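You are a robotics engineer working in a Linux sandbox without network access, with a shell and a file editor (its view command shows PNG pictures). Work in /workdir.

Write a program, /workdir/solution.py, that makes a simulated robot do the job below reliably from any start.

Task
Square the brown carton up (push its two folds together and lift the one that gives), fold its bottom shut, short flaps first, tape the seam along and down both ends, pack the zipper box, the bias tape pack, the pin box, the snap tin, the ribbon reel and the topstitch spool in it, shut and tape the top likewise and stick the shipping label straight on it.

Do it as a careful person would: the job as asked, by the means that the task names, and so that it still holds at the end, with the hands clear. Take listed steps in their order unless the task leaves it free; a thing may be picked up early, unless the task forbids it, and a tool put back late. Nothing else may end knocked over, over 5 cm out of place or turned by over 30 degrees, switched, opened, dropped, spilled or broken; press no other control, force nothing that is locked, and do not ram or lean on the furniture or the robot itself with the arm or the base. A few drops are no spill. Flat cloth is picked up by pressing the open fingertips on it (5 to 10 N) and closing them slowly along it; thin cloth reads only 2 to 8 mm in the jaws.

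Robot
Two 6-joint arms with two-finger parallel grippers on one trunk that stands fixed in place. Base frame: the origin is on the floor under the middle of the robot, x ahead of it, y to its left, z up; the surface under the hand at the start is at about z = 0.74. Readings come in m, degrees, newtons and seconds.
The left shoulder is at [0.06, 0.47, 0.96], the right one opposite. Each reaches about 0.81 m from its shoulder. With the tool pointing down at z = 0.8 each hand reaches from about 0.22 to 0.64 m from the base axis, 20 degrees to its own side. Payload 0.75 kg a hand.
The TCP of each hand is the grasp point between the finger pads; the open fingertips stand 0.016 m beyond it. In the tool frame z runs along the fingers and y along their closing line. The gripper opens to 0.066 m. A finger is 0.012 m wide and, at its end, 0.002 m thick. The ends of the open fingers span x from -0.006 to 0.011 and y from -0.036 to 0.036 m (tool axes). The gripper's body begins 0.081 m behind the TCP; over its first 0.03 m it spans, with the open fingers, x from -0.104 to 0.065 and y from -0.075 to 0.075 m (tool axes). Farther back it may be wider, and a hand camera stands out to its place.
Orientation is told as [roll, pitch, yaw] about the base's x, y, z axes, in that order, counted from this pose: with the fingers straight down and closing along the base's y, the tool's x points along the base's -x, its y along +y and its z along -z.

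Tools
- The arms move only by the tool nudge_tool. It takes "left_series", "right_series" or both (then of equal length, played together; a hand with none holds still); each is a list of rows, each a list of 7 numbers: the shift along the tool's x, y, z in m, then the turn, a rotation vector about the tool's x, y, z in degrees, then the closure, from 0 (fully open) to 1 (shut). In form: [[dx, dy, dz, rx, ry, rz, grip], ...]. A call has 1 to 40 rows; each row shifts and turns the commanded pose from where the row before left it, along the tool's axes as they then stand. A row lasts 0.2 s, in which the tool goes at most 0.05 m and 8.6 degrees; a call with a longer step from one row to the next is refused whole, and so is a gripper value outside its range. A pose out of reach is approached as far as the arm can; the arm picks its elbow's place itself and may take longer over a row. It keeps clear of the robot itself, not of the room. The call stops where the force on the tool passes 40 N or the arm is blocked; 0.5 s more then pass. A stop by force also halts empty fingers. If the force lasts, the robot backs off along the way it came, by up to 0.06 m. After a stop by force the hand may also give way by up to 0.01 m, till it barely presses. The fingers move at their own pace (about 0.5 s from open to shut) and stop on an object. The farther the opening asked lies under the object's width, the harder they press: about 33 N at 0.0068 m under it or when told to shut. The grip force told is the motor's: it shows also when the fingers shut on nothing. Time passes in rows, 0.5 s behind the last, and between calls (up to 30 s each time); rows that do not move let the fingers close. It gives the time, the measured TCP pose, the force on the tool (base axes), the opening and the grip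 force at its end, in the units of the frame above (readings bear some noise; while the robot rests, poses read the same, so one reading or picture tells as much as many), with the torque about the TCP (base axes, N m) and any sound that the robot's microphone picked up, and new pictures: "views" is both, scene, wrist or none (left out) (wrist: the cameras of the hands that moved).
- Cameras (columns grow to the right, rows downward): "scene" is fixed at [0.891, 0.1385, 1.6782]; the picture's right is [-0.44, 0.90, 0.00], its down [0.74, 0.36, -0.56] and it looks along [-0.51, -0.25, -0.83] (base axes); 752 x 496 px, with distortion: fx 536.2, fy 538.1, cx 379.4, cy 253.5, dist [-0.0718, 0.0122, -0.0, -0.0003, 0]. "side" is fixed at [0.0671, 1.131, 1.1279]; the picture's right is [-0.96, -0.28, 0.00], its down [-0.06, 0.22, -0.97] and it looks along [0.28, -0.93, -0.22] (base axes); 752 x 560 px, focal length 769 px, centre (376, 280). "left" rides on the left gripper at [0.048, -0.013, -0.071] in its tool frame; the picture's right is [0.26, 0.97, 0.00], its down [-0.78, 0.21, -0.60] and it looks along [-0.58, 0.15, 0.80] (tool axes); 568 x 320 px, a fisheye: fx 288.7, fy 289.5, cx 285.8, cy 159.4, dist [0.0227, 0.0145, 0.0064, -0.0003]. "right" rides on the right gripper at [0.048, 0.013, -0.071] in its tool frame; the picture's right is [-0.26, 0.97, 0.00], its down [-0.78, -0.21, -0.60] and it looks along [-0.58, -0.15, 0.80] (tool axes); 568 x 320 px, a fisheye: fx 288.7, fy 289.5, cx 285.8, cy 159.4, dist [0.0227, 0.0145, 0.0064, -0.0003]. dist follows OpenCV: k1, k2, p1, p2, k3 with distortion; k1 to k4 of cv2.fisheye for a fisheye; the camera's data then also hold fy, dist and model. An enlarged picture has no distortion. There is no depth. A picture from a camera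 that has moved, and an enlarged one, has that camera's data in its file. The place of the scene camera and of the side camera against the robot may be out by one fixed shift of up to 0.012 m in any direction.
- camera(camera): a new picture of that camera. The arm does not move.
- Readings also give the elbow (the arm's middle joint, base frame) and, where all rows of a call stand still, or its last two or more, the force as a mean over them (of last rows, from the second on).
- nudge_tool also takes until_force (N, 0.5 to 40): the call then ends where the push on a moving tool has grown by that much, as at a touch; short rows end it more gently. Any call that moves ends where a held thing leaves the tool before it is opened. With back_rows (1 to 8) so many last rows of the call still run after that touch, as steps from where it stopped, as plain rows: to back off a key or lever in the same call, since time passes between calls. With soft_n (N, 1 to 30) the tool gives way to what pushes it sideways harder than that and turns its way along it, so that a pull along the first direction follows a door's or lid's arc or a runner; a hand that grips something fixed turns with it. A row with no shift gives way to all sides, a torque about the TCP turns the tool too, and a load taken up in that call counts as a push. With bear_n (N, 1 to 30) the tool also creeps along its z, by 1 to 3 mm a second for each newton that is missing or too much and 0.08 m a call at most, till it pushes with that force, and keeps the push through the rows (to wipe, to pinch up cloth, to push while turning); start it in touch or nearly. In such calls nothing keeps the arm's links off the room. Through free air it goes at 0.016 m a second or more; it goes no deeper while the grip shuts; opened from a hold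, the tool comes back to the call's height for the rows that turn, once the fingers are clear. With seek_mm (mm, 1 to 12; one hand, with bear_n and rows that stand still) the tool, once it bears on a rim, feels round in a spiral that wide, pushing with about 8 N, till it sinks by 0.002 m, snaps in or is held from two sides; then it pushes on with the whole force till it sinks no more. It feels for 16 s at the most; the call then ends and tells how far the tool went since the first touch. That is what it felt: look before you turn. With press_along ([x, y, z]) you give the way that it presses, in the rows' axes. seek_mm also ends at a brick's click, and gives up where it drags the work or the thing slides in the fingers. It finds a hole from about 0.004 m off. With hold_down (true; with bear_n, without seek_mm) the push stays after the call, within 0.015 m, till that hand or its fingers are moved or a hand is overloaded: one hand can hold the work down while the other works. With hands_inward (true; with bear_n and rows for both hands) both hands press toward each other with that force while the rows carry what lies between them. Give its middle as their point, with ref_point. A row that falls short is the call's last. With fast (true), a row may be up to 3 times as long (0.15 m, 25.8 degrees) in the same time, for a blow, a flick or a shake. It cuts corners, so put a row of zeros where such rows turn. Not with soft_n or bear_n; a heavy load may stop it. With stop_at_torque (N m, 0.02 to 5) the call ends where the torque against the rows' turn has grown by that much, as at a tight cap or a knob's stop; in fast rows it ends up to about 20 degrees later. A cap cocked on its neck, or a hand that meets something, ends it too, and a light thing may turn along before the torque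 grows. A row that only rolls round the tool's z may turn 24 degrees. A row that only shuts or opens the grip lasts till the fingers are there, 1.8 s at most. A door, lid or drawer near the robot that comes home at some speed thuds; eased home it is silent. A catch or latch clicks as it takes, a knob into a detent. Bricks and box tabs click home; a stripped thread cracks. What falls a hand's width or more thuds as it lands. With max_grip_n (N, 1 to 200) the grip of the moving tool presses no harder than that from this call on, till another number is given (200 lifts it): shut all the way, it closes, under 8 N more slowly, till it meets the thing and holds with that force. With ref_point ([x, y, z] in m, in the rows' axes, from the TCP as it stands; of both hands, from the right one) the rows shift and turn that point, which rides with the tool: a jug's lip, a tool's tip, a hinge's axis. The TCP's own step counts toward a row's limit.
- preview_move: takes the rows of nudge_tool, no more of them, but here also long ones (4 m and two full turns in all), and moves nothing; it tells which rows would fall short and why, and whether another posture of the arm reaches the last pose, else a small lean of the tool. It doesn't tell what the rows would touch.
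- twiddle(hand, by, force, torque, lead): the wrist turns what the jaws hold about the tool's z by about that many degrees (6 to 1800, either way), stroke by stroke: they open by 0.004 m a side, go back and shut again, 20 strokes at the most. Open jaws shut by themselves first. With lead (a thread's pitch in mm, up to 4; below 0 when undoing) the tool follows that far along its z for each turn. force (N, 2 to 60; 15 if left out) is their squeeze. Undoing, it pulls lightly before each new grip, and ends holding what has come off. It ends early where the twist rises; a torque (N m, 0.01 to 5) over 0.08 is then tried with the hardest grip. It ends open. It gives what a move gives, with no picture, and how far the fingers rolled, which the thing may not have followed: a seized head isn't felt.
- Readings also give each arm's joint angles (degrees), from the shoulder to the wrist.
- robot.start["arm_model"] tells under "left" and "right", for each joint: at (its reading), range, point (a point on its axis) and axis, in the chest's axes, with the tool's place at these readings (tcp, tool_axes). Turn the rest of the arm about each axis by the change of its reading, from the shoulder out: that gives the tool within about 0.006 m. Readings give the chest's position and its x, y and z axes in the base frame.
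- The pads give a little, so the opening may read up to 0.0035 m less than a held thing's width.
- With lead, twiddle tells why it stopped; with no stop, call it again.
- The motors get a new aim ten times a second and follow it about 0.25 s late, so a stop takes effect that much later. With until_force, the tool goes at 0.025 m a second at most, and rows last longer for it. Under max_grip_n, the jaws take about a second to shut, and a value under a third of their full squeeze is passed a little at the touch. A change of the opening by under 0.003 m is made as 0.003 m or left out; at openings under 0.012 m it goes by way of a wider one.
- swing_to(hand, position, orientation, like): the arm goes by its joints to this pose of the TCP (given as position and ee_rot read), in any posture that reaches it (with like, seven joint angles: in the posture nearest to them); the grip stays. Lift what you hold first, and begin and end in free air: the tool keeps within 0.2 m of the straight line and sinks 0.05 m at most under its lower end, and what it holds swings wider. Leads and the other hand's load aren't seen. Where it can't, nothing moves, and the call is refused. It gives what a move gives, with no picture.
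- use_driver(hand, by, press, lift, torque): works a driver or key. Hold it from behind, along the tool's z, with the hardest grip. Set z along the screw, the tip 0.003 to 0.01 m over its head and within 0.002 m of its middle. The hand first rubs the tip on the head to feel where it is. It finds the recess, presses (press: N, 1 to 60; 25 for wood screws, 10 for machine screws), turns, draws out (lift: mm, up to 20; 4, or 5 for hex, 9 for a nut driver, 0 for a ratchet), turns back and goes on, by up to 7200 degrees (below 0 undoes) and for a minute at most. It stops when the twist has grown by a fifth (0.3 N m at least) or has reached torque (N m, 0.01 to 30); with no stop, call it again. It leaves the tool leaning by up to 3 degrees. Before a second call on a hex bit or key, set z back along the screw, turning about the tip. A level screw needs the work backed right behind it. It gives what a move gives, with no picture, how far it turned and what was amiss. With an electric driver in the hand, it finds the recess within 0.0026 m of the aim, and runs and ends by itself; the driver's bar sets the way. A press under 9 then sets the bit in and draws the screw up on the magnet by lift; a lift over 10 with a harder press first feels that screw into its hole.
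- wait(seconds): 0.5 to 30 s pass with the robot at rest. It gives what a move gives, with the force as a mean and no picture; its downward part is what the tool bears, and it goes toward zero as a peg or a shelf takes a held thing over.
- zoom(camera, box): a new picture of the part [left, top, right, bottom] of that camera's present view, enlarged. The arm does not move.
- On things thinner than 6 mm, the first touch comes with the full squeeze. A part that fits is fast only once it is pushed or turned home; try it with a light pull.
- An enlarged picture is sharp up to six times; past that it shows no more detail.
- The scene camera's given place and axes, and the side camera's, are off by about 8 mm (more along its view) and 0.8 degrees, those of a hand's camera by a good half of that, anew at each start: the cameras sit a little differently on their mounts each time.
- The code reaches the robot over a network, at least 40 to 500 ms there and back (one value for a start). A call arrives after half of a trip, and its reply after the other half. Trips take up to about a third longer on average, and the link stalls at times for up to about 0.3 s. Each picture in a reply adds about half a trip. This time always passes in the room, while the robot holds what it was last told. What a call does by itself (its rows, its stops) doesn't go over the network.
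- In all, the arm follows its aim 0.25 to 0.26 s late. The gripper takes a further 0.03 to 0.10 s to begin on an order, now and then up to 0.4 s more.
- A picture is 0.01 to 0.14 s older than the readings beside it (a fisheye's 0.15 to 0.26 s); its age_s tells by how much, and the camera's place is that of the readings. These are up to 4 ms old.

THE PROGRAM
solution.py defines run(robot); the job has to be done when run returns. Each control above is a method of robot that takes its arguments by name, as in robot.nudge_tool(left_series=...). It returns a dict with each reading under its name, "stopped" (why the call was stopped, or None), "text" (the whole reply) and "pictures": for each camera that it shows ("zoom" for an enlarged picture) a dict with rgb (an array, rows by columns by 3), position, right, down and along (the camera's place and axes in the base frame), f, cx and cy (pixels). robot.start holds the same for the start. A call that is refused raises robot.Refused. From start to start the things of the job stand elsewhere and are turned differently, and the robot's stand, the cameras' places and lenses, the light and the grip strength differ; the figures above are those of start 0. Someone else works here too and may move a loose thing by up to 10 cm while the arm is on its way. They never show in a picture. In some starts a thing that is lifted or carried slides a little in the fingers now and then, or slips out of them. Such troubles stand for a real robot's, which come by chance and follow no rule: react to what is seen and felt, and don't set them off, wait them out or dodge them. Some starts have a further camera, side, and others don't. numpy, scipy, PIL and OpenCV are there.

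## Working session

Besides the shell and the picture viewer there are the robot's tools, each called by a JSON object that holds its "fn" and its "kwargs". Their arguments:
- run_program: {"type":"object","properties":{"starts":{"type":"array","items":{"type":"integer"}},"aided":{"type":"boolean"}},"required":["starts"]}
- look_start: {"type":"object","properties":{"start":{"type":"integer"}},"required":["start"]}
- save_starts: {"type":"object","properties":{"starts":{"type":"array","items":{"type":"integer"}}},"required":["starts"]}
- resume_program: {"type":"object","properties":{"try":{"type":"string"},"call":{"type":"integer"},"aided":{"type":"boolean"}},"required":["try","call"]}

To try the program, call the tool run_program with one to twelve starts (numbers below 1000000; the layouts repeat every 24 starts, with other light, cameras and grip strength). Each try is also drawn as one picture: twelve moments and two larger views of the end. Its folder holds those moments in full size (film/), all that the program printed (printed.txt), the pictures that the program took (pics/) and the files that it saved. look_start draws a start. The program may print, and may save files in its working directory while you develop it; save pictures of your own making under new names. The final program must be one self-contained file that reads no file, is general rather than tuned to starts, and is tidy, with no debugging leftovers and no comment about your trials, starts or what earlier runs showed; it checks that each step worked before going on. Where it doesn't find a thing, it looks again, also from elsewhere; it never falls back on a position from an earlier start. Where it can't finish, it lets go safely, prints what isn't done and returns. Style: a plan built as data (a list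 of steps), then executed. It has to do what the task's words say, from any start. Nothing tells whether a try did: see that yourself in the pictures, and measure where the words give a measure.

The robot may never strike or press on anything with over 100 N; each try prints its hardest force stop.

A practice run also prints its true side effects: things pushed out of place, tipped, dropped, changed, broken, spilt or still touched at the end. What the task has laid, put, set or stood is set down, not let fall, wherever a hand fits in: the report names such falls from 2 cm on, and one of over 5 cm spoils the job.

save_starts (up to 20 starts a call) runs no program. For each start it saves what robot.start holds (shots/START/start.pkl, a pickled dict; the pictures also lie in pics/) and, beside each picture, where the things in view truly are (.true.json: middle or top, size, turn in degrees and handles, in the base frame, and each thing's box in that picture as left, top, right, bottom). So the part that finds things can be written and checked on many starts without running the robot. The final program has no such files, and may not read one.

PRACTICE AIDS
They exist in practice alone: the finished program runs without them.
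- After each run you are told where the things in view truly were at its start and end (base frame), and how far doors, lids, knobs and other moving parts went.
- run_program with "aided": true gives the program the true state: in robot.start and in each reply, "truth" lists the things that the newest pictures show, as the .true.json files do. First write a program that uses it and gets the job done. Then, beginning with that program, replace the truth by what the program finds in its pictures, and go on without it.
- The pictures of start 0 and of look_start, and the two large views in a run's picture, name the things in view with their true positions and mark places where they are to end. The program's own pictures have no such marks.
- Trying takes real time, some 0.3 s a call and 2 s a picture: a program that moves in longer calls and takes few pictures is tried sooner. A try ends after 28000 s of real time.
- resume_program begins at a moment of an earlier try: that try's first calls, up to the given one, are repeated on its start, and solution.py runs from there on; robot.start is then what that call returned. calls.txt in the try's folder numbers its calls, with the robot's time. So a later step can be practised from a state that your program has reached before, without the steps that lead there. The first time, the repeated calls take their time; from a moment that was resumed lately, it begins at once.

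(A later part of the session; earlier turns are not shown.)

```bash
cd /workdir; ls dev; wc -l dev/core.py dev/sight.py dev/eyes.py dev/job.py; cat dev/core.py
```

```text
L
__pycache__
build.py
core.py
data.py
dbg.py
dry.py
dryall.sh
ed.py
eyes.py
geom.py
harness.py
job.py
job_v1.py
lib.py
loader.py
mont.py
pk.py
replay.py
servo_fit.py
sight.py
st
t_cal.py
t_dims.py
t_finger.py
t_finger2.py
t_flap.py
t_poses.py
t_reg.py
t_reg2.py
t_roller.py
t_run.py
t_survey.py
t_tilt.py
viz.py
vt.py
x_crease.py
x_flip.py
x_gun.py
x_gunback.py
x_long.py
x_pack.py
x_short.py
x_tape.py
x_tipup.py
x_yaw.py
   307 dev/core.py
   353 dev/sight.py
   247 dev/eyes.py
  1079 dev/job.py
  1986 total
import re

import numpy as np
from scipy.spatial.transform import Rotation

# ---------------------------------------------------------------- geometry

X, Y, Z = np.eye(3)
TOOL_DOWN = np.diag([-1.0, 1.0, -1.0])


def vec(*values):
    return np.array(values, float)


def unit(v):
    return np.asarray(v, float) / np.linalg.norm(v)


def rot(vector):
    """Rotation matrix of a rotation vector in degrees."""
    return Rotation.from_rotvec(np.array(vector, float), degrees=True).as_matrix()


def rotvec(matrix):
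    return Rotation.from_matrix(matrix).as_rotvec(degrees=True)


def sind(angle):
    return np.sin(np.radians(angle))


def cosd(angle):
    return np.cos(np.radians(angle))


def wrap(angle, period=360.0):
    return (angle + period / 2) % period - period / 2


def attitude(heading, lean, spin=0.0):
    """Tool axes: fingers lean from straight down toward a heading, then spin about themselves.

    Without spin the jaws close across the heading and the camera is on the lower side."""
    return rot(Z * heading) @ rot(Y * -lean) @ TOOL_DOWN @ rot(Z * spin)


class Frame:
    """A place and a turn about the vertical."""

    def __init__(self, origin, yaw):
        self.origin, self.yaw, self.R = np.array(origin, float), yaw, rot(Z * yaw)

    def __call__(self, x, y, z):
        return self.origin + self.R @ vec(x, y, z)

    def local(self, points):
        return (points - self.origin) @ self.R

    def toward(self, other, share):
        return Frame(self.origin + (other.origin - self.origin) * share, self.yaw + (other.yaw - self.yaw) * share)

    def gap(self, other):
        return np.linalg.norm((other.origin - self.origin)[:2])

    def clearance(self, size, points):
        """The least distance of points from a box, or a cylinder, that stands here."""
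        q = self.local(points) - Z * size[2] / 2
        if size[0] == size[1]:
            out = np.c_[np.hypot(q[:, 0], q[:, 1]) - size[0] / 2, np.abs(q[:, 2]) - size[2] / 2]
        else:
            out = np.abs(q) - np.array(size) / 2
        return (np.linalg.norm(np.maximum(out, 0), axis=1) + np.minimum(out.max(axis=1), 0)).min()


# ---------------------------------------------------------------- arms

SIDES = ('left', 'right')
UPPER_ARM, FOREARM, HAND = vec(0.0595, 0, 0.3), 0.3, 0.2
JOINT_MIN, JOINT_MAX = vec(-170, -104, 6, -174, -104, -174), vec(170, 69, 176, 174, 125, 174)
WRIST_REACH = 0.593
ROW_SHIFT, ROW_TURN, CALL_ROWS = 0.0495, 8.5, 40
OPENING = 0.066
COMPLIANCE = vec(0, 0.52, 1.25, 2.0, 2.0, 3.0)


class Setback(Exception):
    """A step did not come out as it should."""


def other_wrist(q):
    return q * vec(1, 1, 1, 1, -1, 1) + vec(0, 0, 0, 180, 0, 180)


class Arm:
    """Kinematics of one arm, and a model of how its soft joints trail their command."""

    def __init__(self, side):
        self.side = side
        self.sign = 1.0 if side == 'right' else -1.0
        self.shoulder = vec(0.06, -0.47 * self.sign, 0.96)
        self.way, self.offsets = np.zeros((2, 6))
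        self.grip = 0.0
        self.weight, self.weight_at = 0.0, np.zeros(3)

    def read(self, reply):
        turn = Rotation.from_euler('xyz', reply[self.side + '_ee_rot'], degrees=True)
        self.told = (np.array(reply[self.side + '_position']), turn.as_matrix() @ TOOL_DOWN,
                     np.delete(np.array(reply[self.side + '_joint angles'], float), 2))
        self.p, self.R, self.q = self.corrected(*self.told)
        self.width = reply[self.side + '_width']
        self.force = np.array(reply[self.side + '_wrist_force'])

    def corrected(self, p, R, q):
        """Where the tool and the joints truly are at these readings."""
        read, true = self.chain(q), self.chain(q + self.offsets)
        return p + true[0] - read[0], true[1] @ read[1].T @ R, q + self.offsets

    def chain(self, q):
        """Tool pose, joint axes and points on them."""
        waist = rot(Z * self.sign * q[0])
        upper = waist @ rot(Y * q[1])
        elbow = self.shoulder + upper @ UPPER_ARM
        fore = upper @ rot(Y * q[2]) @ rot(Z * self.sign * q[3])
        wrist = elbow + FOREARM * fore[:, 2]
        R = fore @ rot(Y * q[4]) @ rot(Z * self.sign * q[5])
        axes = np.array([self.sign * Z, waist[:, 1], waist[:, 1], self.sign * fore[:, 2], fore[:, 1],
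                         self.sign * R[:, 2]])
        points = np.array([self.shoulder, self.shoulder, elbow, wrist, wrist, wrist])
        return wrist + HAND * R[:, 2], R, axes, points

    def joints(self, p, R, near=None):
        """Joint angles for a pose, in the wrist posture nearest to `near`; None if it is too far off."""
        w = p - HAND * R[:, 2] - self.shoulder
        a, b, d = np.linalg.norm(UPPER_ARM), FOREARM, np.linalg.norm(w)
        if d > a + b - 0.001:
            return None
        bend = np.arccos(np.clip((d * d - a * a - b * b) / (2 * a * b), -1, 1))
        rise = np.arctan2(np.hypot(w[0], w[1]), w[2]) - np.arctan2(b * np.sin(bend), a + b * np.cos(bend))
        waist, crook = np.arctan2(w[1], w[0]), np.arctan2(UPPER_ARM[0], UPPER_ARM[2])
        M = (rot(Z * np.degrees(waist)) @ rot(Y * np.degrees(rise + bend))).T @ R
        q = np.degrees([self.sign * waist, rise - crook, bend + crook, self.sign * np.arctan2(M[1, 2], M[0, 2]),
                        np.arccos(np.clip(M[2, 2], -1, 1)), self.sign * np.arctan2(M[2, 1], -M[2, 0])])
        if near is None:
            return q
        options = [q, other_wrist(q)]
        return min((near + wrap(option - near) for option in options), key=lambda o: np.abs(o - near).sum())

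    def bearing(self, place):
        return np.degrees(np.arctan2(*(place - self.shoulder)[1::-1]))

    def slack(self, p, R):
        """How much farther out the wrist could be at this pose."""
        return WRIST_REACH - np.linalg.norm(p - HAND * R[:, 2] - self.shoulder)

    def reaches(self, p, R):
        q = self.joints(p, R)
        return self.slack(p, R) > 0.004 and (q > JOINT_MIN).all() and (q < JOINT_MAX - 1).all()

    def lag(self, q, way):
        """How far each joint rests from its command after turning the given way: offset and sag less friction."""
        p, R, axes, points = self.chain(q)
        lever = -np.cross(axes, p - 0.11 * R[:, 2] - points)[:, 2]
        burden = -np.cross(axes, p + R @ self.weight_at - points)[:, 2] * self.weight
        friction = vec(0.22, 0.33 + 1.7 * abs(lever[1]), 0.5, 0.18, 0.28, 0.22)
        return self.offsets + vec(0, 2.4, 1.3, 5.0, 3.0, 0) * lever + COMPLIANCE * burden - way * friction

    def rebase(self):
        """In free air the command follows from the readings."""
        self.goal = (self.p, self.R)
        self.goal_q = self.joints(self.p, self.R, self.q)
        if self.goal_q is None:
            self.goal_q = self.q
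        self.aim = self.chain(self.goal_q - self.lag(self.goal_q, self.way))[:2]

    def solve(self, p, R, near=None):
        """Joint angles for a pose; one just out of reach is drawn toward the shoulder."""
        inward = unit(self.shoulder - p + HAND * R[:, 2])
        for self.short in np.arange(0, 0.09, 0.002):
            q = self.joints(p + inward * self.short, R, near)
            if q is not None and q[1] < JOINT_MAX[1] and (near is None or ((q > JOINT_MIN) & (q < JOINT_MAX)).all()):
                return q
        raise Setback(f'the {self.side} arm does not reach {np.round(p, 3)}')

    def command(self, p, R):
        """The pose to ask for, so that the arm comes to the one given."""
        q = self.solve(p, R, self.goal_q)
        self.way = np.clip(self.way + (q - self.goal_q) / 0.15, -1, 1)
        self.goal, self.goal_q = (p, R), q
        return self.chain(q - self.lag(q, self.way))[:2]


def between(a, b, share):
    return a[0] + (b[0] - a[0]) * share, a[1] @ rot(rotvec(a[1].T @ b[1]) * share)


def together(poses):
    return {side: [pose[side] for pose in poses] for side in poses[0]}


def row_count(a, b, shift, turn):
    return max(1, int(np.ceil(max(np.linalg.norm(b[0] - a[0]) / shift,
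                                  np.linalg.norm(rotvec(a[1].T @ b[1])) / turn) - 1e-6)))


class Rig:
    """Moves both hands through waypoints given in the base frame."""

    def __init__(self, robot):
        self.robot = robot
        self.arms = {side: Arm(side) for side in SIDES}
        self.left, self.right = self.arms['left'], self.arms['right']
        self.note(robot.start)
        for arm in self.arms.values():
            arm.rebase()
            arm.sent = arm.aim

    def note(self, reply):
        self.reply = reply
        for arm in self.arms.values():
            arm.read(reply)

    def heard(self, sound):
        return bool(re.search(rf'heard:.*\b{sound}', self.reply['text']))

    def call(self, name, **arguments):
        return getattr(self.robot, name)(**arguments)

    def move(self, left=None, right=None, **options):
        """Waypoints are (place, axes, closure); None or a missing entry keeps the value before."""
        paths = {side: path if isinstance(path, list) else [path]
                 for side, path in zip(SIDES, (left, right)) if path is not None}
        for _ in range(6):
            paths = paths and self.follow(paths, **options)

    def follow(self, paths, speed=0.2, spin=38.0, free=SIDES, rest=0, **options):
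        """`free` names the hands that end in free air. Returns what is left of the paths if the jaws ran empty."""
        rows, marks = {side: [] for side in paths}, []
        played = next(iter(rows.values()))
        for index in range(max(map(len, paths.values()))):
            starts, ends = {}, {}
            for side, path in paths.items():
                arm = self.arms[side]
                p, R, grip = (*path[min(index, len(path) - 1)], None, None)[:3]
                starts[side], arm.grip = arm.goal, arm.grip if grip is None else float(grip)
                ends[side] = (arm.goal[0] if p is None else p, arm.goal[1] if R is None else R, arm.grip)
            count = max(row_count(starts[side], ends[side], speed * 0.2, spin * 0.2) for side in paths)
            for step in range(1, count + 1):
                self.add_rows(rows, {side: self.arms[side].command(*between(starts[side], ends[side], step / count))
                                     for side in paths})
            marks.append((len(played), ends))
        for _ in range(rest):
            self.add_rows(rows, {side: self.arms[side].aim for side in paths})
        for first in range(0, len(played), CALL_ROWS):
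            series = {side + '_series': rows[side][first:first + CALL_ROWS] for side in paths}
            self.note(self.call('nudge_tool', views='none', **series, **options))
            if stopped := self.reply['stopped']:
                break
        for side in paths:
            arm = self.arms[side]
            if stopped or side in free:
                arm.rebase()
            if stopped:
                arm.aim = arm.told[:2]
            arm.sent = arm.aim
        if stopped and 'left the tool' in stopped and not self.right.weight:
            done = first + int((re.findall(r'row (\d+)', stopped) or [CALL_ROWS])[0])
            return together([ends for count, ends in marks if count >= done] or [marks[-1][1]])
        if stopped and 'until_force' not in options:
            raise Setback(stopped)
        return None

    def regain(self):
        """Forgets moves that were planned but not made."""
        for arm in self.arms.values():
            arm.rebase()
            arm.aim = arm.sent

    def swing(self, flipped=(), **poses):
        """Takes hands through free air by their joints; `flipped` names those that end with the wrist bent back."""
        ends = {side: self.arms[side].solve(*pose[:2]) for side, pose in poses.items()}
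        ends = {side: wrap(other_wrist(q)) if side in flipped or abs(q[3]) > 135 else q
                for side, q in ends.items()}
        count = int(max(np.abs(q - self.arms[side].goal_q).max() for side, q in ends.items()) / 4) + 1
        paths = {side: [(*self.arms[side].chain(between_joints)[:2], (*poses[side], None)[2])
                        for between_joints in np.linspace(self.arms[side].goal_q, q, count + 1)[1:]]
                 for side, q in ends.items()}
        self.move(**paths, speed=0.24, spin=42, rest=1)

    def add_rows(self, rows, aims):
        starts = {side: self.arms[side].aim for side in aims}
        count = max(row_count(starts[side], aims[side], ROW_SHIFT, ROW_TURN) for side in aims)
        for side, aim in aims.items():
            arm = self.arms[side]
            for step in range(1, count + 1):
                (p, R), arm.aim = arm.aim, between(starts[side], aim, step / count)
                rows[side].append([*map(float, R.T @ (arm.aim[0] - p)), *map(float, rotvec(R.T @ arm.aim[1])),
                                   arm.grip])

    def settle(self, within=0.002, tries=3, **poses):
        """Corrects hands in free air until they read close to their poses."""
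        for _ in range(tries):
            poses = {side: pose for side, pose in poses.items()
                     if np.linalg.norm(self.arms[side].p - pose[0]) > within}
            if not poses:
                return
            self.move(**poses, rest=1)
```

```bash
cd /workdir; sed -n 1,420p dev/job.py
```

```text
import contextlib
import itertools

from eyes import *

# ---------------------------------------------------------------- the things of the job

TIP, SHUT_BLADE, OPEN_BLADE = vec(0, 0, 0.016), vec(0, -0.002, 0.016), vec(0, -0.0355, 0.016)
HALF_LENGTH, HALF_WIDTH, FLAP = 0.122, 0.087, 0.083
FLAT_EDGE, LEFT_FOLD, RIGHT_FOLD = 0.1355, -0.12, 0.29
BOTTOM_UP, UPRIGHT = 0.185, 0.101

SIZES = {'zipper box': (0.095, 0.044, 0.028), 'bias tape pack': (0.08, 0.05, 0.022),
         'pin box': (0.072, 0.046, 0.024), 'snap tin': (0.054, 0.054, 0.03),
         'ribbon reel': (0.052, 0.052, 0.028), 'topstitch spool': (0.039, 0.039, 0.056)}
ITEM_GRIP, FULL_GRIP = 12, 200

# Where each item stands in the carton, clear of the short flaps' swing; the hand's lean there; how far off its middle
# it is held; and how far it is slid toward the robot at the end, pushing its neighbour along.
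SLOTS = {'pin box': (vec(0.033, -0.029, 0.007), 5, 0.023, 0), 'snap tin': (vec(0.028, 0.022, 0.007), 14, 0, 0.02),
         'ribbon reel': (vec(-0.025, 0.051, 0.007), 22, 0, 0), 'bias tape pack': (vec(-0.028, -0.026, 0.007), 5, 0.02, 0),
         'zipper box': (vec(-0.014, -0.029, 0.031), 6, 0.018, 0), 'topstitch spool': (vec(-0.013, 0.053, 0.035), 18, 0, 0)}

GUN_GRIP, GUN_ROLLER, GUN_NOSE = vec(-0.05, -0.017, -0.005), vec(0.141, -0.05, 0), vec(0.153, -0.05, -0.029)
GUN_HUB = vec(0.0365, 0.0095, 0.029)
GUN_PARTS = [((0.0365, 0.0095, -0.029), (0.106, 0.106, 0.058)), ((-0.085, -0.017, -0.029), (0.14, 0.024, 0.047))]
GUN_TO_TOOL = np.diag([1.0, -1.0, -1.0])
GUN_UPRIGHT = rot(Z * -90) @ rot(Y * 90)
GUN_BEARING, GUN_REACH, GUN_ASIDE, HANDLE_WIDTH = -8.0, 0.47, -0.63, 0.022

FEEDER_MIDDLE, FEEDER_SIZE = vec(0.014, 0, -0.075), (0.144, 0.12, 0.076)


def at(place, R, point, grip=None):
    """The waypoint that brings a point of the tool to a place."""
    return place - R @ point, R, grip


def closure(width):
    return float(np.clip(1 - width / OPENING, 0, 1))


def hand_points(opening):
    """Points of the fingers and the gripper's body that come nearest to things beside the work."""
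    fingers = [(x, side * (opening / 2 + 0.003 + min(0.035, 0.47 * back)), 0.016 - back)
               for back in (0, 0.015, 0.03, 0.05, 0.075) for side in (1, -1)
               for x in (max(-0.03, -0.006 - 0.4 * back), min(0.03, 0.011 + 0.4 * back))]
    cube = [(0.066, y, z) for y in (-0.026, 0, 0.026) for z in (-0.062, -0.09)]
    rail = [(x, y, -0.081) for x in (-0.03, 0.03) for y in (-0.075, -0.04, 0, 0.04, 0.075)]
    return np.array(fingers + cube + rail + [(-0.11, y, -0.098) for y in (-0.024, 0.024)])


BENCH = Frame((0.435, -0.15, TABLE), -47.0)
HAND_OVER = Frame((0.335, 0.069, TABLE), 43.0)
LEFT_ASIDE, RIGHT_ASIDE = (vec(0.34, 0.28, 0.98), attitude(-30, 0)), (vec(0.33, -0.33, 1.02), attitude(25, 10))
OVERLOOKS = (((0.4, 0.15), (0.42, -0.2), 10), ((0.57, 0.17), (0.57, -0.15), 10), ((0.42, 0.5), (0.47, -0.55), 10),
             ((0.52, 0.33), (0.5, -0.42), -15), ((0.36, 0.02), (0.36, -0.35), 40), ((0.6, 0.0), (0.36, -0.62), 20))
SPARE_SPOTS = [vec(x, y, TABLE) for x in (0.36, 0.39, 0.42, 0.45) for y in np.arange(0.24, 0.73, 0.02)]
NEAR, FAR, LONG, SHORT = 0, 2, (0, 2), (1, 3)
TRIES = 4


class Job:
    def __init__(self, rig, eyes):
        self.rig, self.eyes = rig, eyes
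        self.left, self.right = rig.left, rig.right
        self.attempt, self.items, self.spare_spots = 0, {}, []
        self.flat, self.shear = None, 2.0
        self.label = self.gun = self.gun_home = None
        self.carton, self.rim, self.flaps = BENCH, None, np.zeros(4)
        self.roller, self.track, self.aside, self.droop = GUN_TO_TOOL.T @ (GUN_ROLLER - GUN_GRIP), 0.0, 0.0, 0.0

    def flap_point(self, across, side, angle, radius, along=0.0, off=0.0):
        """A point on a flap that is folded inward by an angle, `off` beyond its middle plane."""
        half, rim = (HALF_WIDTH, self.rim) if across else (HALF_LENGTH, self.rim - 0.004)
        out = side * (half - radius * sind(angle) - off * cosd(angle))
        height = rim + 0.002 + radius * cosd(angle) - off * sind(angle)
        return self.carton(along, out, height) if across else self.carton(out, along, height)

    def feeder_clearance(self, points):
        return Frame(self.label(*FEEDER_MIDDLE), self.label.yaw).clearance(FEEDER_SIZE, points)

    # ------------------------------------------------------------ looking

    def view(self, **views):
        """Points the hands' cameras, each given as (target, heading, elevation, distance), past the open fingers."""
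        poses = {}
        for side, (target, heading, elevation, distance) in views.items():
            for step in range(8):
                down = elevation - 3 * step
                ray = rot(Z * heading) @ vec(cosd(down), 0, -sind(down))
                poses[side] = at(target - ray * (distance + 0.015 * step), attitude(heading, 68 - down),
                                 vec(0.048, 0, -0.071), 0)
                if self.rig.arms[side].reaches(*poses[side][:2]):
                    break
        self.rig.swing(**poses)

    def overlooks(self):
        """Looks over both tables, from one place after another."""
        self.rise()
        for left, right, heading in OVERLOOKS:
            self.view(left=(vec(*left, TABLE), -heading, 66, 0.42), right=(vec(*right, TABLE), heading, 66, 0.42))
            yield self.eyes.take(*SIDES)

    def survey(self):
        pictures, places = [], {}
        for count, pair in enumerate(self.overlooks(), 1):
            pictures += pair
            if count == 3:
                self.flat, self.shear = self.eyes.flat(pictures, None, (2,))
            if count >= 3 and len(places := self.eyes.layout(pictures)) == len(SHAPES):
                break
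        else:
            raise Setback('not found: ' + ', '.join(name for name in SHAPES if name not in places))
        self.gun, self.label, self.items = places.pop('tape gun'), places.pop('label'), places
        self.gun_home = self.gun
        self.spare_spots = [spot for spot in SPARE_SPOTS if self.eyes.is_bare(pictures, spot, 0.05)]
        self.look_at_flat()

    def find(self, name):
        """Looks for an item that is not where it was; tells whether it is on a table."""
        for pictures in self.overlooks():
            if place := self.eyes.thing(pictures, name):
                self.items[name] = place
                return not (self.rim and beyond(self.carton.local(place.origin), 0, HALF_LENGTH, HALF_WIDTH) < 0)
        return False

    def rise(self):
        """Lifts hands that are low straight up, as far as they reach."""
        for side, arm in self.rig.arms.items():
            heights = [z for z in np.arange(1.0, arm.p[2], -0.02) if arm.reaches(vec(*arm.p[:2], z), arm.R)]
            if heights:
                self.rig.move(**{side: (vec(*arm.p[:2], heights[0]),)}, speed=0.15)

    def look_at_flat(self):
        middle = self.flat(0.085, 0, 0.02)
        self.view(left=(self.flat(0, 0, 0.02), -50, 48, 0.4), right=(middle, 25, 62, 0.4))
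        self.flat, self.shear = self.eyes.flat(self.eyes.take(*SIDES), self.flat, (2, 18, 35, 55, 77))

    def see_carton(self, sides=SIDES, loose=range(4)):
        """Updates the standing carton from where the hands are; `loose` names the flaps that may have moved."""
        pictures = self.eyes.take(*sides)
        self.carton, self.shear, self.flaps = self.eyes.carton(pictures, self.carton, Z * (self.rim - 0.0495), 0, self.flaps,
                                                               90 * (self.rim == UPRIGHT), loose)
        return pictures

    def look_at_carton(self, loose=range(4)):
        middle = self.carton(0, 0, self.rim / 2 + 0.03)
        self.view(left=(middle, -78, 44, 0.41), right=(middle, 45, 58, 0.39))
        return self.see_carton(SIDES, loose)

    def look_at_tool(self, side, name, place, *view):
        """The gun's or the label's place, from close by; if it has moved, it is looked for around its old place."""
        for x, y in ((0, 0), (0.08, 0.08), (-0.05, 0.12), (0.06, -0.1), (-0.1, 0)):
            target = Frame(place.origin + vec(x, y, 0), 0)
            for _ in range(3):
                self.view(**{side: (target.origin, *view)})
                found = self.eyes.thing(self.eyes.take(side), name, place)
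                if not found or (name == 'label' and found.gap(self.carton) < 0.12):
                    break
                if found.gap(target) < 0.04:
                    return found
                place = target = found
        raise Setback(f'the {name} is nowhere to be seen')

    # ------------------------------------------------------------ items

    @staticmethod
    def grasp_height(name):
        height = SIZES[name][2]
        return min(height, 0.85 * height + 0.003)

    def best_grasp(self, side, name):
        """The heading, lean, sideways lean and opening that reach an item with the most room; None if none does."""
        arm, item, (length, width, _) = self.rig.arms[side], self.items[name], SIZES[name]
        place = item(0, 0, self.grasp_height(name))
        bearing = arm.bearing(place)
        turns = range(-80, 81, 10) if length == width else [wrap(item.yaw - bearing, 180)]
        options = sorted((0.15 * lean + 0.4 * abs(roll) + 0.02 * abs(turn) + 300 * (0.022 - spare), turn, lean, roll, spare)
                         for turn in turns for lean in range(0, 46, 5) for roll in (0, 5, -5, 10, -10)
                         for spare in (0.022, 0.013))
        best, best_score = None, -np.inf
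        for cost, turn, lean, roll, spare in options:
            if 12 - cost < best_score:
                break
            R = attitude(bearing + turn, lean) @ rot(X * roll)
            if arm.slack(place, R) < 0.004 or arm.slack(place + Z * 0.12 - R[:, 2] * 0.02, R) < 0:
                continue
            hand = place + hand_points(min(OPENING, width + spare)) @ R.T
            points = np.vstack([hand, hand + Z * 0.035 - R[:, 2] * 0.01])
            room = min([0.012, self.feeder_clearance(points)] +
                       [other.clearance(SIZES[key], points) for key, other in self.items.items() if key != name])
            score = 1000 * (room + 2 * min(room, 0)) - cost
            if score > best_score:
                best, best_score = (bearing + turn, lean, roll, width + spare), score
        return best

    def holds(self, side, width):
        return -0.008 < self.rig.arms[side].width - width < 0.006

    def grasp_for(self, side, name, lean):
        """How to take an item: with a lean given, as it lies on the hand-over spot."""
        item, (length, width, _) = self.items[name], SIZES[name]
        turn = (length != width) * wrap(item.yaw - HAND_OVER.yaw, 180)
        if lean is None and (grasp := self.best_grasp(side, name)):
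            return grasp
        if lean is not None and item.gap(HAND_OVER) < 0.025 and abs(turn) < 20:
            return HAND_OVER.yaw + turn, lean, 0, OPENING
        raise Setback(f'the {name} is out of reach')

    def still_there(self, side, name, within):
        """Looks at an item from where the hand is; tells whether it lies where it was seen before."""
        before, seen = self.items[name], self.eyes.thing(self.eyes.take(side), name, self.items[name])
        self.items[name] = seen or before
        return seen and seen.gap(before) < within

    def try_pick(self, side, name, lean, offset):
        """Looks at an item from close by and grips it. Returns the tool's axes against the item's, or None."""
        def gripping(lift=0.0):
            item = self.items[name]
            frame = Frame(item.origin, heading + (length != width) * wrap(item.yaw - heading, 180))
            R = frame.R @ held
            return frame(offset, 0, self.grasp_height(name) + lift) - R[:, 2] * 0.25 * min(lift, 0.08), R

        arm, (length, width, _) = self.rig.arms[side], SIZES[name]
        heading, tilt, _, _ = self.grasp_for(side, name, lean)
        self.view(**{side: (self.items[name](0, 0, SIZES[name][2]), heading, 64 - tilt / 2, 0.21)})
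        if (seen := self.still_there(side, name, 0.025)) is None and not self.find(name):
            raise Setback(f'the {name} is nowhere to be seen')
        if not seen:
            return None
        heading, tilt, roll, opening = self.grasp_for(side, name, lean)
        held = attitude(0, tilt) @ rot(X * roll)
        self.rig.move(**{side: [gripping(0.07), gripping(0.032)]}, speed=0.15, rest=1)
        if self.still_there(side, name, 0.012):
            self.rig.move(**{side: [(*gripping(0.028), closure(opening)), gripping()]}, speed=0.08)
            self.rig.move(**{side: (None, None, 1)}, rest=4, free=(), max_grip_n=ITEM_GRIP)
            self.eyes.note(f'shut {arm.width:.4f}')
            for lift, speed in ((0.02, 0.06), (0.1, 0.15)):
                if self.holds(side, width):
                    self.rig.move(**{side: gripping(lift)}, speed=speed, free=())
            if self.holds(side, width):
                return held
            self.eyes.note(f'missed {arm.width:.4f}')
            self.rig.move(**{side: (None, None, closure(opening))}, rest=2, free=())
        self.rig.move(**{side: (vec(*arm.goal[0][:2], TABLE + 0.13),)})
        return None

    def pick(self, side, name, lean=None, offset=0.0):
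        """Takes an item from the table; with a lean given, from the hand-over spot."""
        for _ in range(6):
            held = self.try_pick(side, name, lean, offset)
            if held is not None:
                return held
        raise Setback(f'the {name} could not be picked up')

    def put(self, side, way_in, R):
        """Sets a held item down at the end of a way, and leaves by it. Tells whether it was still held."""
        arm, way = self.rig.arms[side], [(place, R) for place in way_in]
        self.rig.move(**{side: way[:-2]}, speed=0.15)
        if arm.width > 0.012:
            self.rig.move(**{side: [way[-2], (way_in[-1] - Z * 0.002, R)]}, speed=0.06, free=())
        held = arm.width > 0.012
        self.eyes.note(f'put {arm.width:.4f} lag {(arm.p - arm.goal[0])[2]:.4f}')
        self.rig.move(**{side: (None, None, closure(arm.width + 0.009) if held else 1)}, rest=3, free=())
        self.rig.move(**{side: [(way_in[-1] + Z * 0.03, R)] + way[-3::-1]}, speed=0.12)
        return held

    def shift(self, side, name, spot):
        """Moves an item to another spot of the table."""
        held, arm = self.pick(side, name), self.rig.arms[side]
        length, width, _ = SIZES[name]
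        place = spot(0, 0, self.grasp_height(name))
        heading = arm.bearing(place) if length == width and held[0, 2] > sind(18) else spot.yaw
        R = rot(Z * heading) @ held
        self.rig.swing(**{side: (place + Z * 0.11, R)})
        if not self.put(side, [place + Z * 0.11, place + Z * 0.035, place + Z * 0.01, place], R):
            self.find(name)
            raise Setback(f'the {name} slipped from the fingers')
        self.items[name] = Frame(spot.origin, heading)

    def in_the_way(self, name):
        item, (length, width, _) = self.items[name], SIZES[name]
        extent = (length * abs(sind(item.yaw)) + width * abs(cosd(item.yaw)) if length != width else width) / 2
        return item.origin[1] - extent < (0.18 if item.origin[0] < 0.4 else 0.14)

    def draw_near(self, side, top, grip, distance):
        """Presses the fingertips on the top of something far off and draws it toward the shoulder. Returns that shift."""
        arm = self.rig.arms[side]
        inward = rot(Z * arm.bearing(top)) @ -X
        for nearer, lean in itertools.product(np.arange(0, 0.03, 0.002), range(15, 58, 3)):
            point, R = top + inward * nearer, attitude(arm.bearing(top), lean)
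            if arm.reaches(*at(point, R, TIP)[:2]):
                break
        self.rig.swing(**{side: at(point + Z * 0.08 + inward * 0.04, R, TIP, grip)})
        height = self.touch(side, lambda z: at(point + Z * z, R, TIP), TIP, 0.008, point[2])
        self.eyes.peek(f'touched {height:.3f} lean {lean} at {point.round(3)}', side)
        self.rig.move(**{side: [at(point + Z * (height - 0.018) + inward * way, R, TIP) for way in (0, distance)]},
                      speed=0.04, free=())
        self.eyes.peek('drawn', side)
        self.rig.move(**{side: at(point + Z * 0.08 + inward * distance, R, TIP)}, speed=0.1)
        return inward * distance

    def fetch(self, name):
        """Draws an item that neither hand can grip toward the nearer arm."""
        side = min(SIDES, key=lambda key: np.linalg.norm(self.items[name].origin - self.rig.arms[key].shoulder))
        for _ in range(2):
            top = self.items[name](0, 0, SIZES[name][2])
            self.view(**{side: (top, self.rig.arms[side].bearing(top), 42, 0.24)})
            self.still_there(side, name, 0)
        item = self.items[name]
        self.items[name] = Frame(item.origin + self.draw_near(side, item(0, 0, SIZES[name][2]), 1, 0.06), item.yaw)

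    def bring(self, name, spot):
        """The left hand takes an item to a spot; the right one passes on what the left cannot reach."""
        if not any(self.best_grasp(side, name) for side in SIDES):
            self.rig.move(left=LEFT_ASIDE, right=RIGHT_ASIDE)
            self.fetch(name)
        if self.best_grasp('left', name) is None:
            self.rig.move(left=LEFT_ASIDE)
            self.shift('right', name, HAND_OVER)
        self.rig.move(right=RIGHT_ASIDE)
        self.shift('left', name, spot)

    def spare_spot(self):
        """The bare spot that has most room around it, up to a hand's width; of those, the nearest."""
        def merit(spot):
            room = min(np.linalg.norm(item.origin - spot) for item in self.items.values())
            return min(room, self.feeder_clearance(spot[None] + Z * 0.03), 0.13) - 0.1 * spot[1] - 0.05 * spot[0]

        if not self.spare_spots:
            raise Setback('there is no room to set things aside')
        return Frame(max(self.spare_spots, key=merit), 0)

    def clear_table(self):
        """Sets aside the items that lie where the carton is worked on."""
        while names := list(filter(self.in_the_way, self.items)):
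            name = min(names, key=lambda key: (self.best_grasp('left', key) is None, HAND_OVER.gap(self.items[key])))
            self.bring(name, self.spare_spot())

    def pack(self, name):
        slot, lean, offset, slide = SLOTS[name]
        self.bring(name, HAND_OVER)
        self.rig.move(left=LEFT_ASIDE)
        height = self.grasp_height(name)
        over = (HAND_OVER.origin + vec(-0.015, -0.03, 0.225 + height), attitude(HAND_OVER.yaw, max(lean, 20)))
        self.rig.move(right=over)
        self.pick('right', name, max(lean, 13), offset)
        self.rig.move(right=over, free=())
        place = slot + vec(0, offset, height)
        way_in = [self.carton(0, place[1], 0.225 + height), self.carton(*place + vec(0, slide, 0.048)),
                  self.carton(*place + vec(0, slide, 0.004)), self.carton(*place)]
        self.put('right', way_in, attitude(self.carton.yaw + 90, lean))
        self.view(right=(self.carton(0, 0, 0.04), HAND_OVER.yaw, 68, 0.3))
        pictures = self.see_carton(['right'], ())
        inside = self.eyes.thing(pictures, name, Frame(self.carton(*slot), self.carton.yaw + 90))
        if not (inside and inside.gap(self.carton) < 0.1) and self.find(name):
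            raise Setback(f'the {name} is not in the carton')
        del self.items[name]

    # ------------------------------------------------------------ the flat carton

    @staticmethod
    def on_ledge(flat, y, z):
        R = flat.R @ attitude(np.interp(flat.origin[1], (-0.19, -0.11), (68, 80)), 40, 90)
        return at(flat(-0.02, y - FLAT_EDGE, z), R, SHUT_BLADE, 1)

    @staticmethod
    def scooping(flat, angle, radius, z):
        place = flat(0.12 + radius * cosd(angle), -0.03, z + radius * sind(angle))
        return at(place, flat.R @ attitude(180, 45, 90), OPEN_BLADE, 0)

    def room_at(self, flat):
        """The least room that the hands and the opening carton have with the carton lying there."""
        reach = min(self.left.slack(*self.on_ledge(flat, 0.019, -0.006)[:2]),
                    self.right.slack(*self.scooping(flat, 145, 0.157, 0)[:2]))
        outline = flat.local(np.array([self.label(x, y, 0) for x in np.linspace(-0.058, 0.086, 13) for y in (-0.06, 0.06)]))
        wall = (LEFT_FOLD - outline[:, 0]) * sind(42) - outline[:, 2] * cosd(42)
        feeder = np.maximum(wall, outline[:, 1] - FLAT_EDGE).min()
        place, R, _ = self.scooping(flat, 0, 0.185, 0)
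        points = np.vstack([place + hand_points(OPENING) @ R.T,
                            [flat(RIGHT_FOLD, y, 0.01) for y in np.linspace(-FLAT_EDGE, FLAT_EDGE, 20)]])
        gun = min(Frame(self.gun(*middle), self.gun.yaw).clearance(size, points) for middle, size in GUN_PARTS)
        far = max(flat(x, FLAT_EDGE, 0)[0] for x in (LEFT_FOLD, RIGHT_FOLD))
        place, R, _ = self.on_ledge(flat, -0.017, 0)
        return min(reach + 0.004, feeder, gun, flat(0, -FLAT_EDGE, 0)[0] - 0.33, (place - HAND * R[:, 2])[0] - 0.245, 0.67 - far,
                   -0.04 - flat.origin[1], (flat.yaw + 118) / 400, (-80 - flat.yaw) / 400)

    def pressing(self, flat, x, grip, lift=0.0, facing=None):
        """The right fingertips on a point of the flat carton's middle line, or over it.

        The hand points away from its shoulder when the carton lies at `facing`, and turns with the carton."""
        facing, place = facing or flat, flat(x, 0, 0.011 if grip == 0 else 0.008)
        reach = np.linalg.norm((place - self.right.shoulder)[:2])
        R = attitude(self.right.bearing(facing(x, 0, 0)) + flat.yaw - facing.yaw, np.interp(reach, (0.45, 0.72), (10, 35)))
        return at(place + Z * (lift or -np.interp(reach, (0.35, 0.6), (0.004, 0.012))), R, TIP, grip)

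    def drag(self, x, end, grip):
        """Carries a point of the flat carton to where it is on `end`."""
        def on_way(share, lift=0.0):
            return self.pressing(self.flat.toward(end, share), x, grip, lift, self.flat.toward(end, 0.5))

        self.rig.move(right=[on_way(0, 0.08), on_way(0, 0.02)])
        self.rig.move(right=[on_way(share) for share in np.linspace(0, 1, 5)], speed=0.05, rest=1, free=())
        self.rig.move(right=on_way(1, 0.06), speed=0.08)
        self.flat = end

    def line_up(self):
        """Slides the flat carton to where both hands can work on it: turned by an end, shifted by its middle."""
        places = [Frame((x, y, TABLE), yaw) for x in (0.46, 0.475, 0.49, 0.505) for y in np.arange(-0.23, -0.04, 0.01)
                  for yaw in (-90, -97, -104, -111)]
        goal = max(places, key=lambda place: min(self.room_at(place), 0.025) - 0.02 * place.gap(self.flat)
                   - 0.00003 * abs(place.yaw - self.flat.yaw))
        for count in range(10):
            self.look_at_flat()
            flat = self.flat
            if self.room_at(flat) > min(self.room_at(goal) - 0.008, 0.006) - 0.001 * count or self.shear > 8:
                return
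            yaw = flat.yaw + np.clip(goal.yaw - flat.yaw, -20, 20)
            if abs(yaw - flat.yaw) < 3:
```

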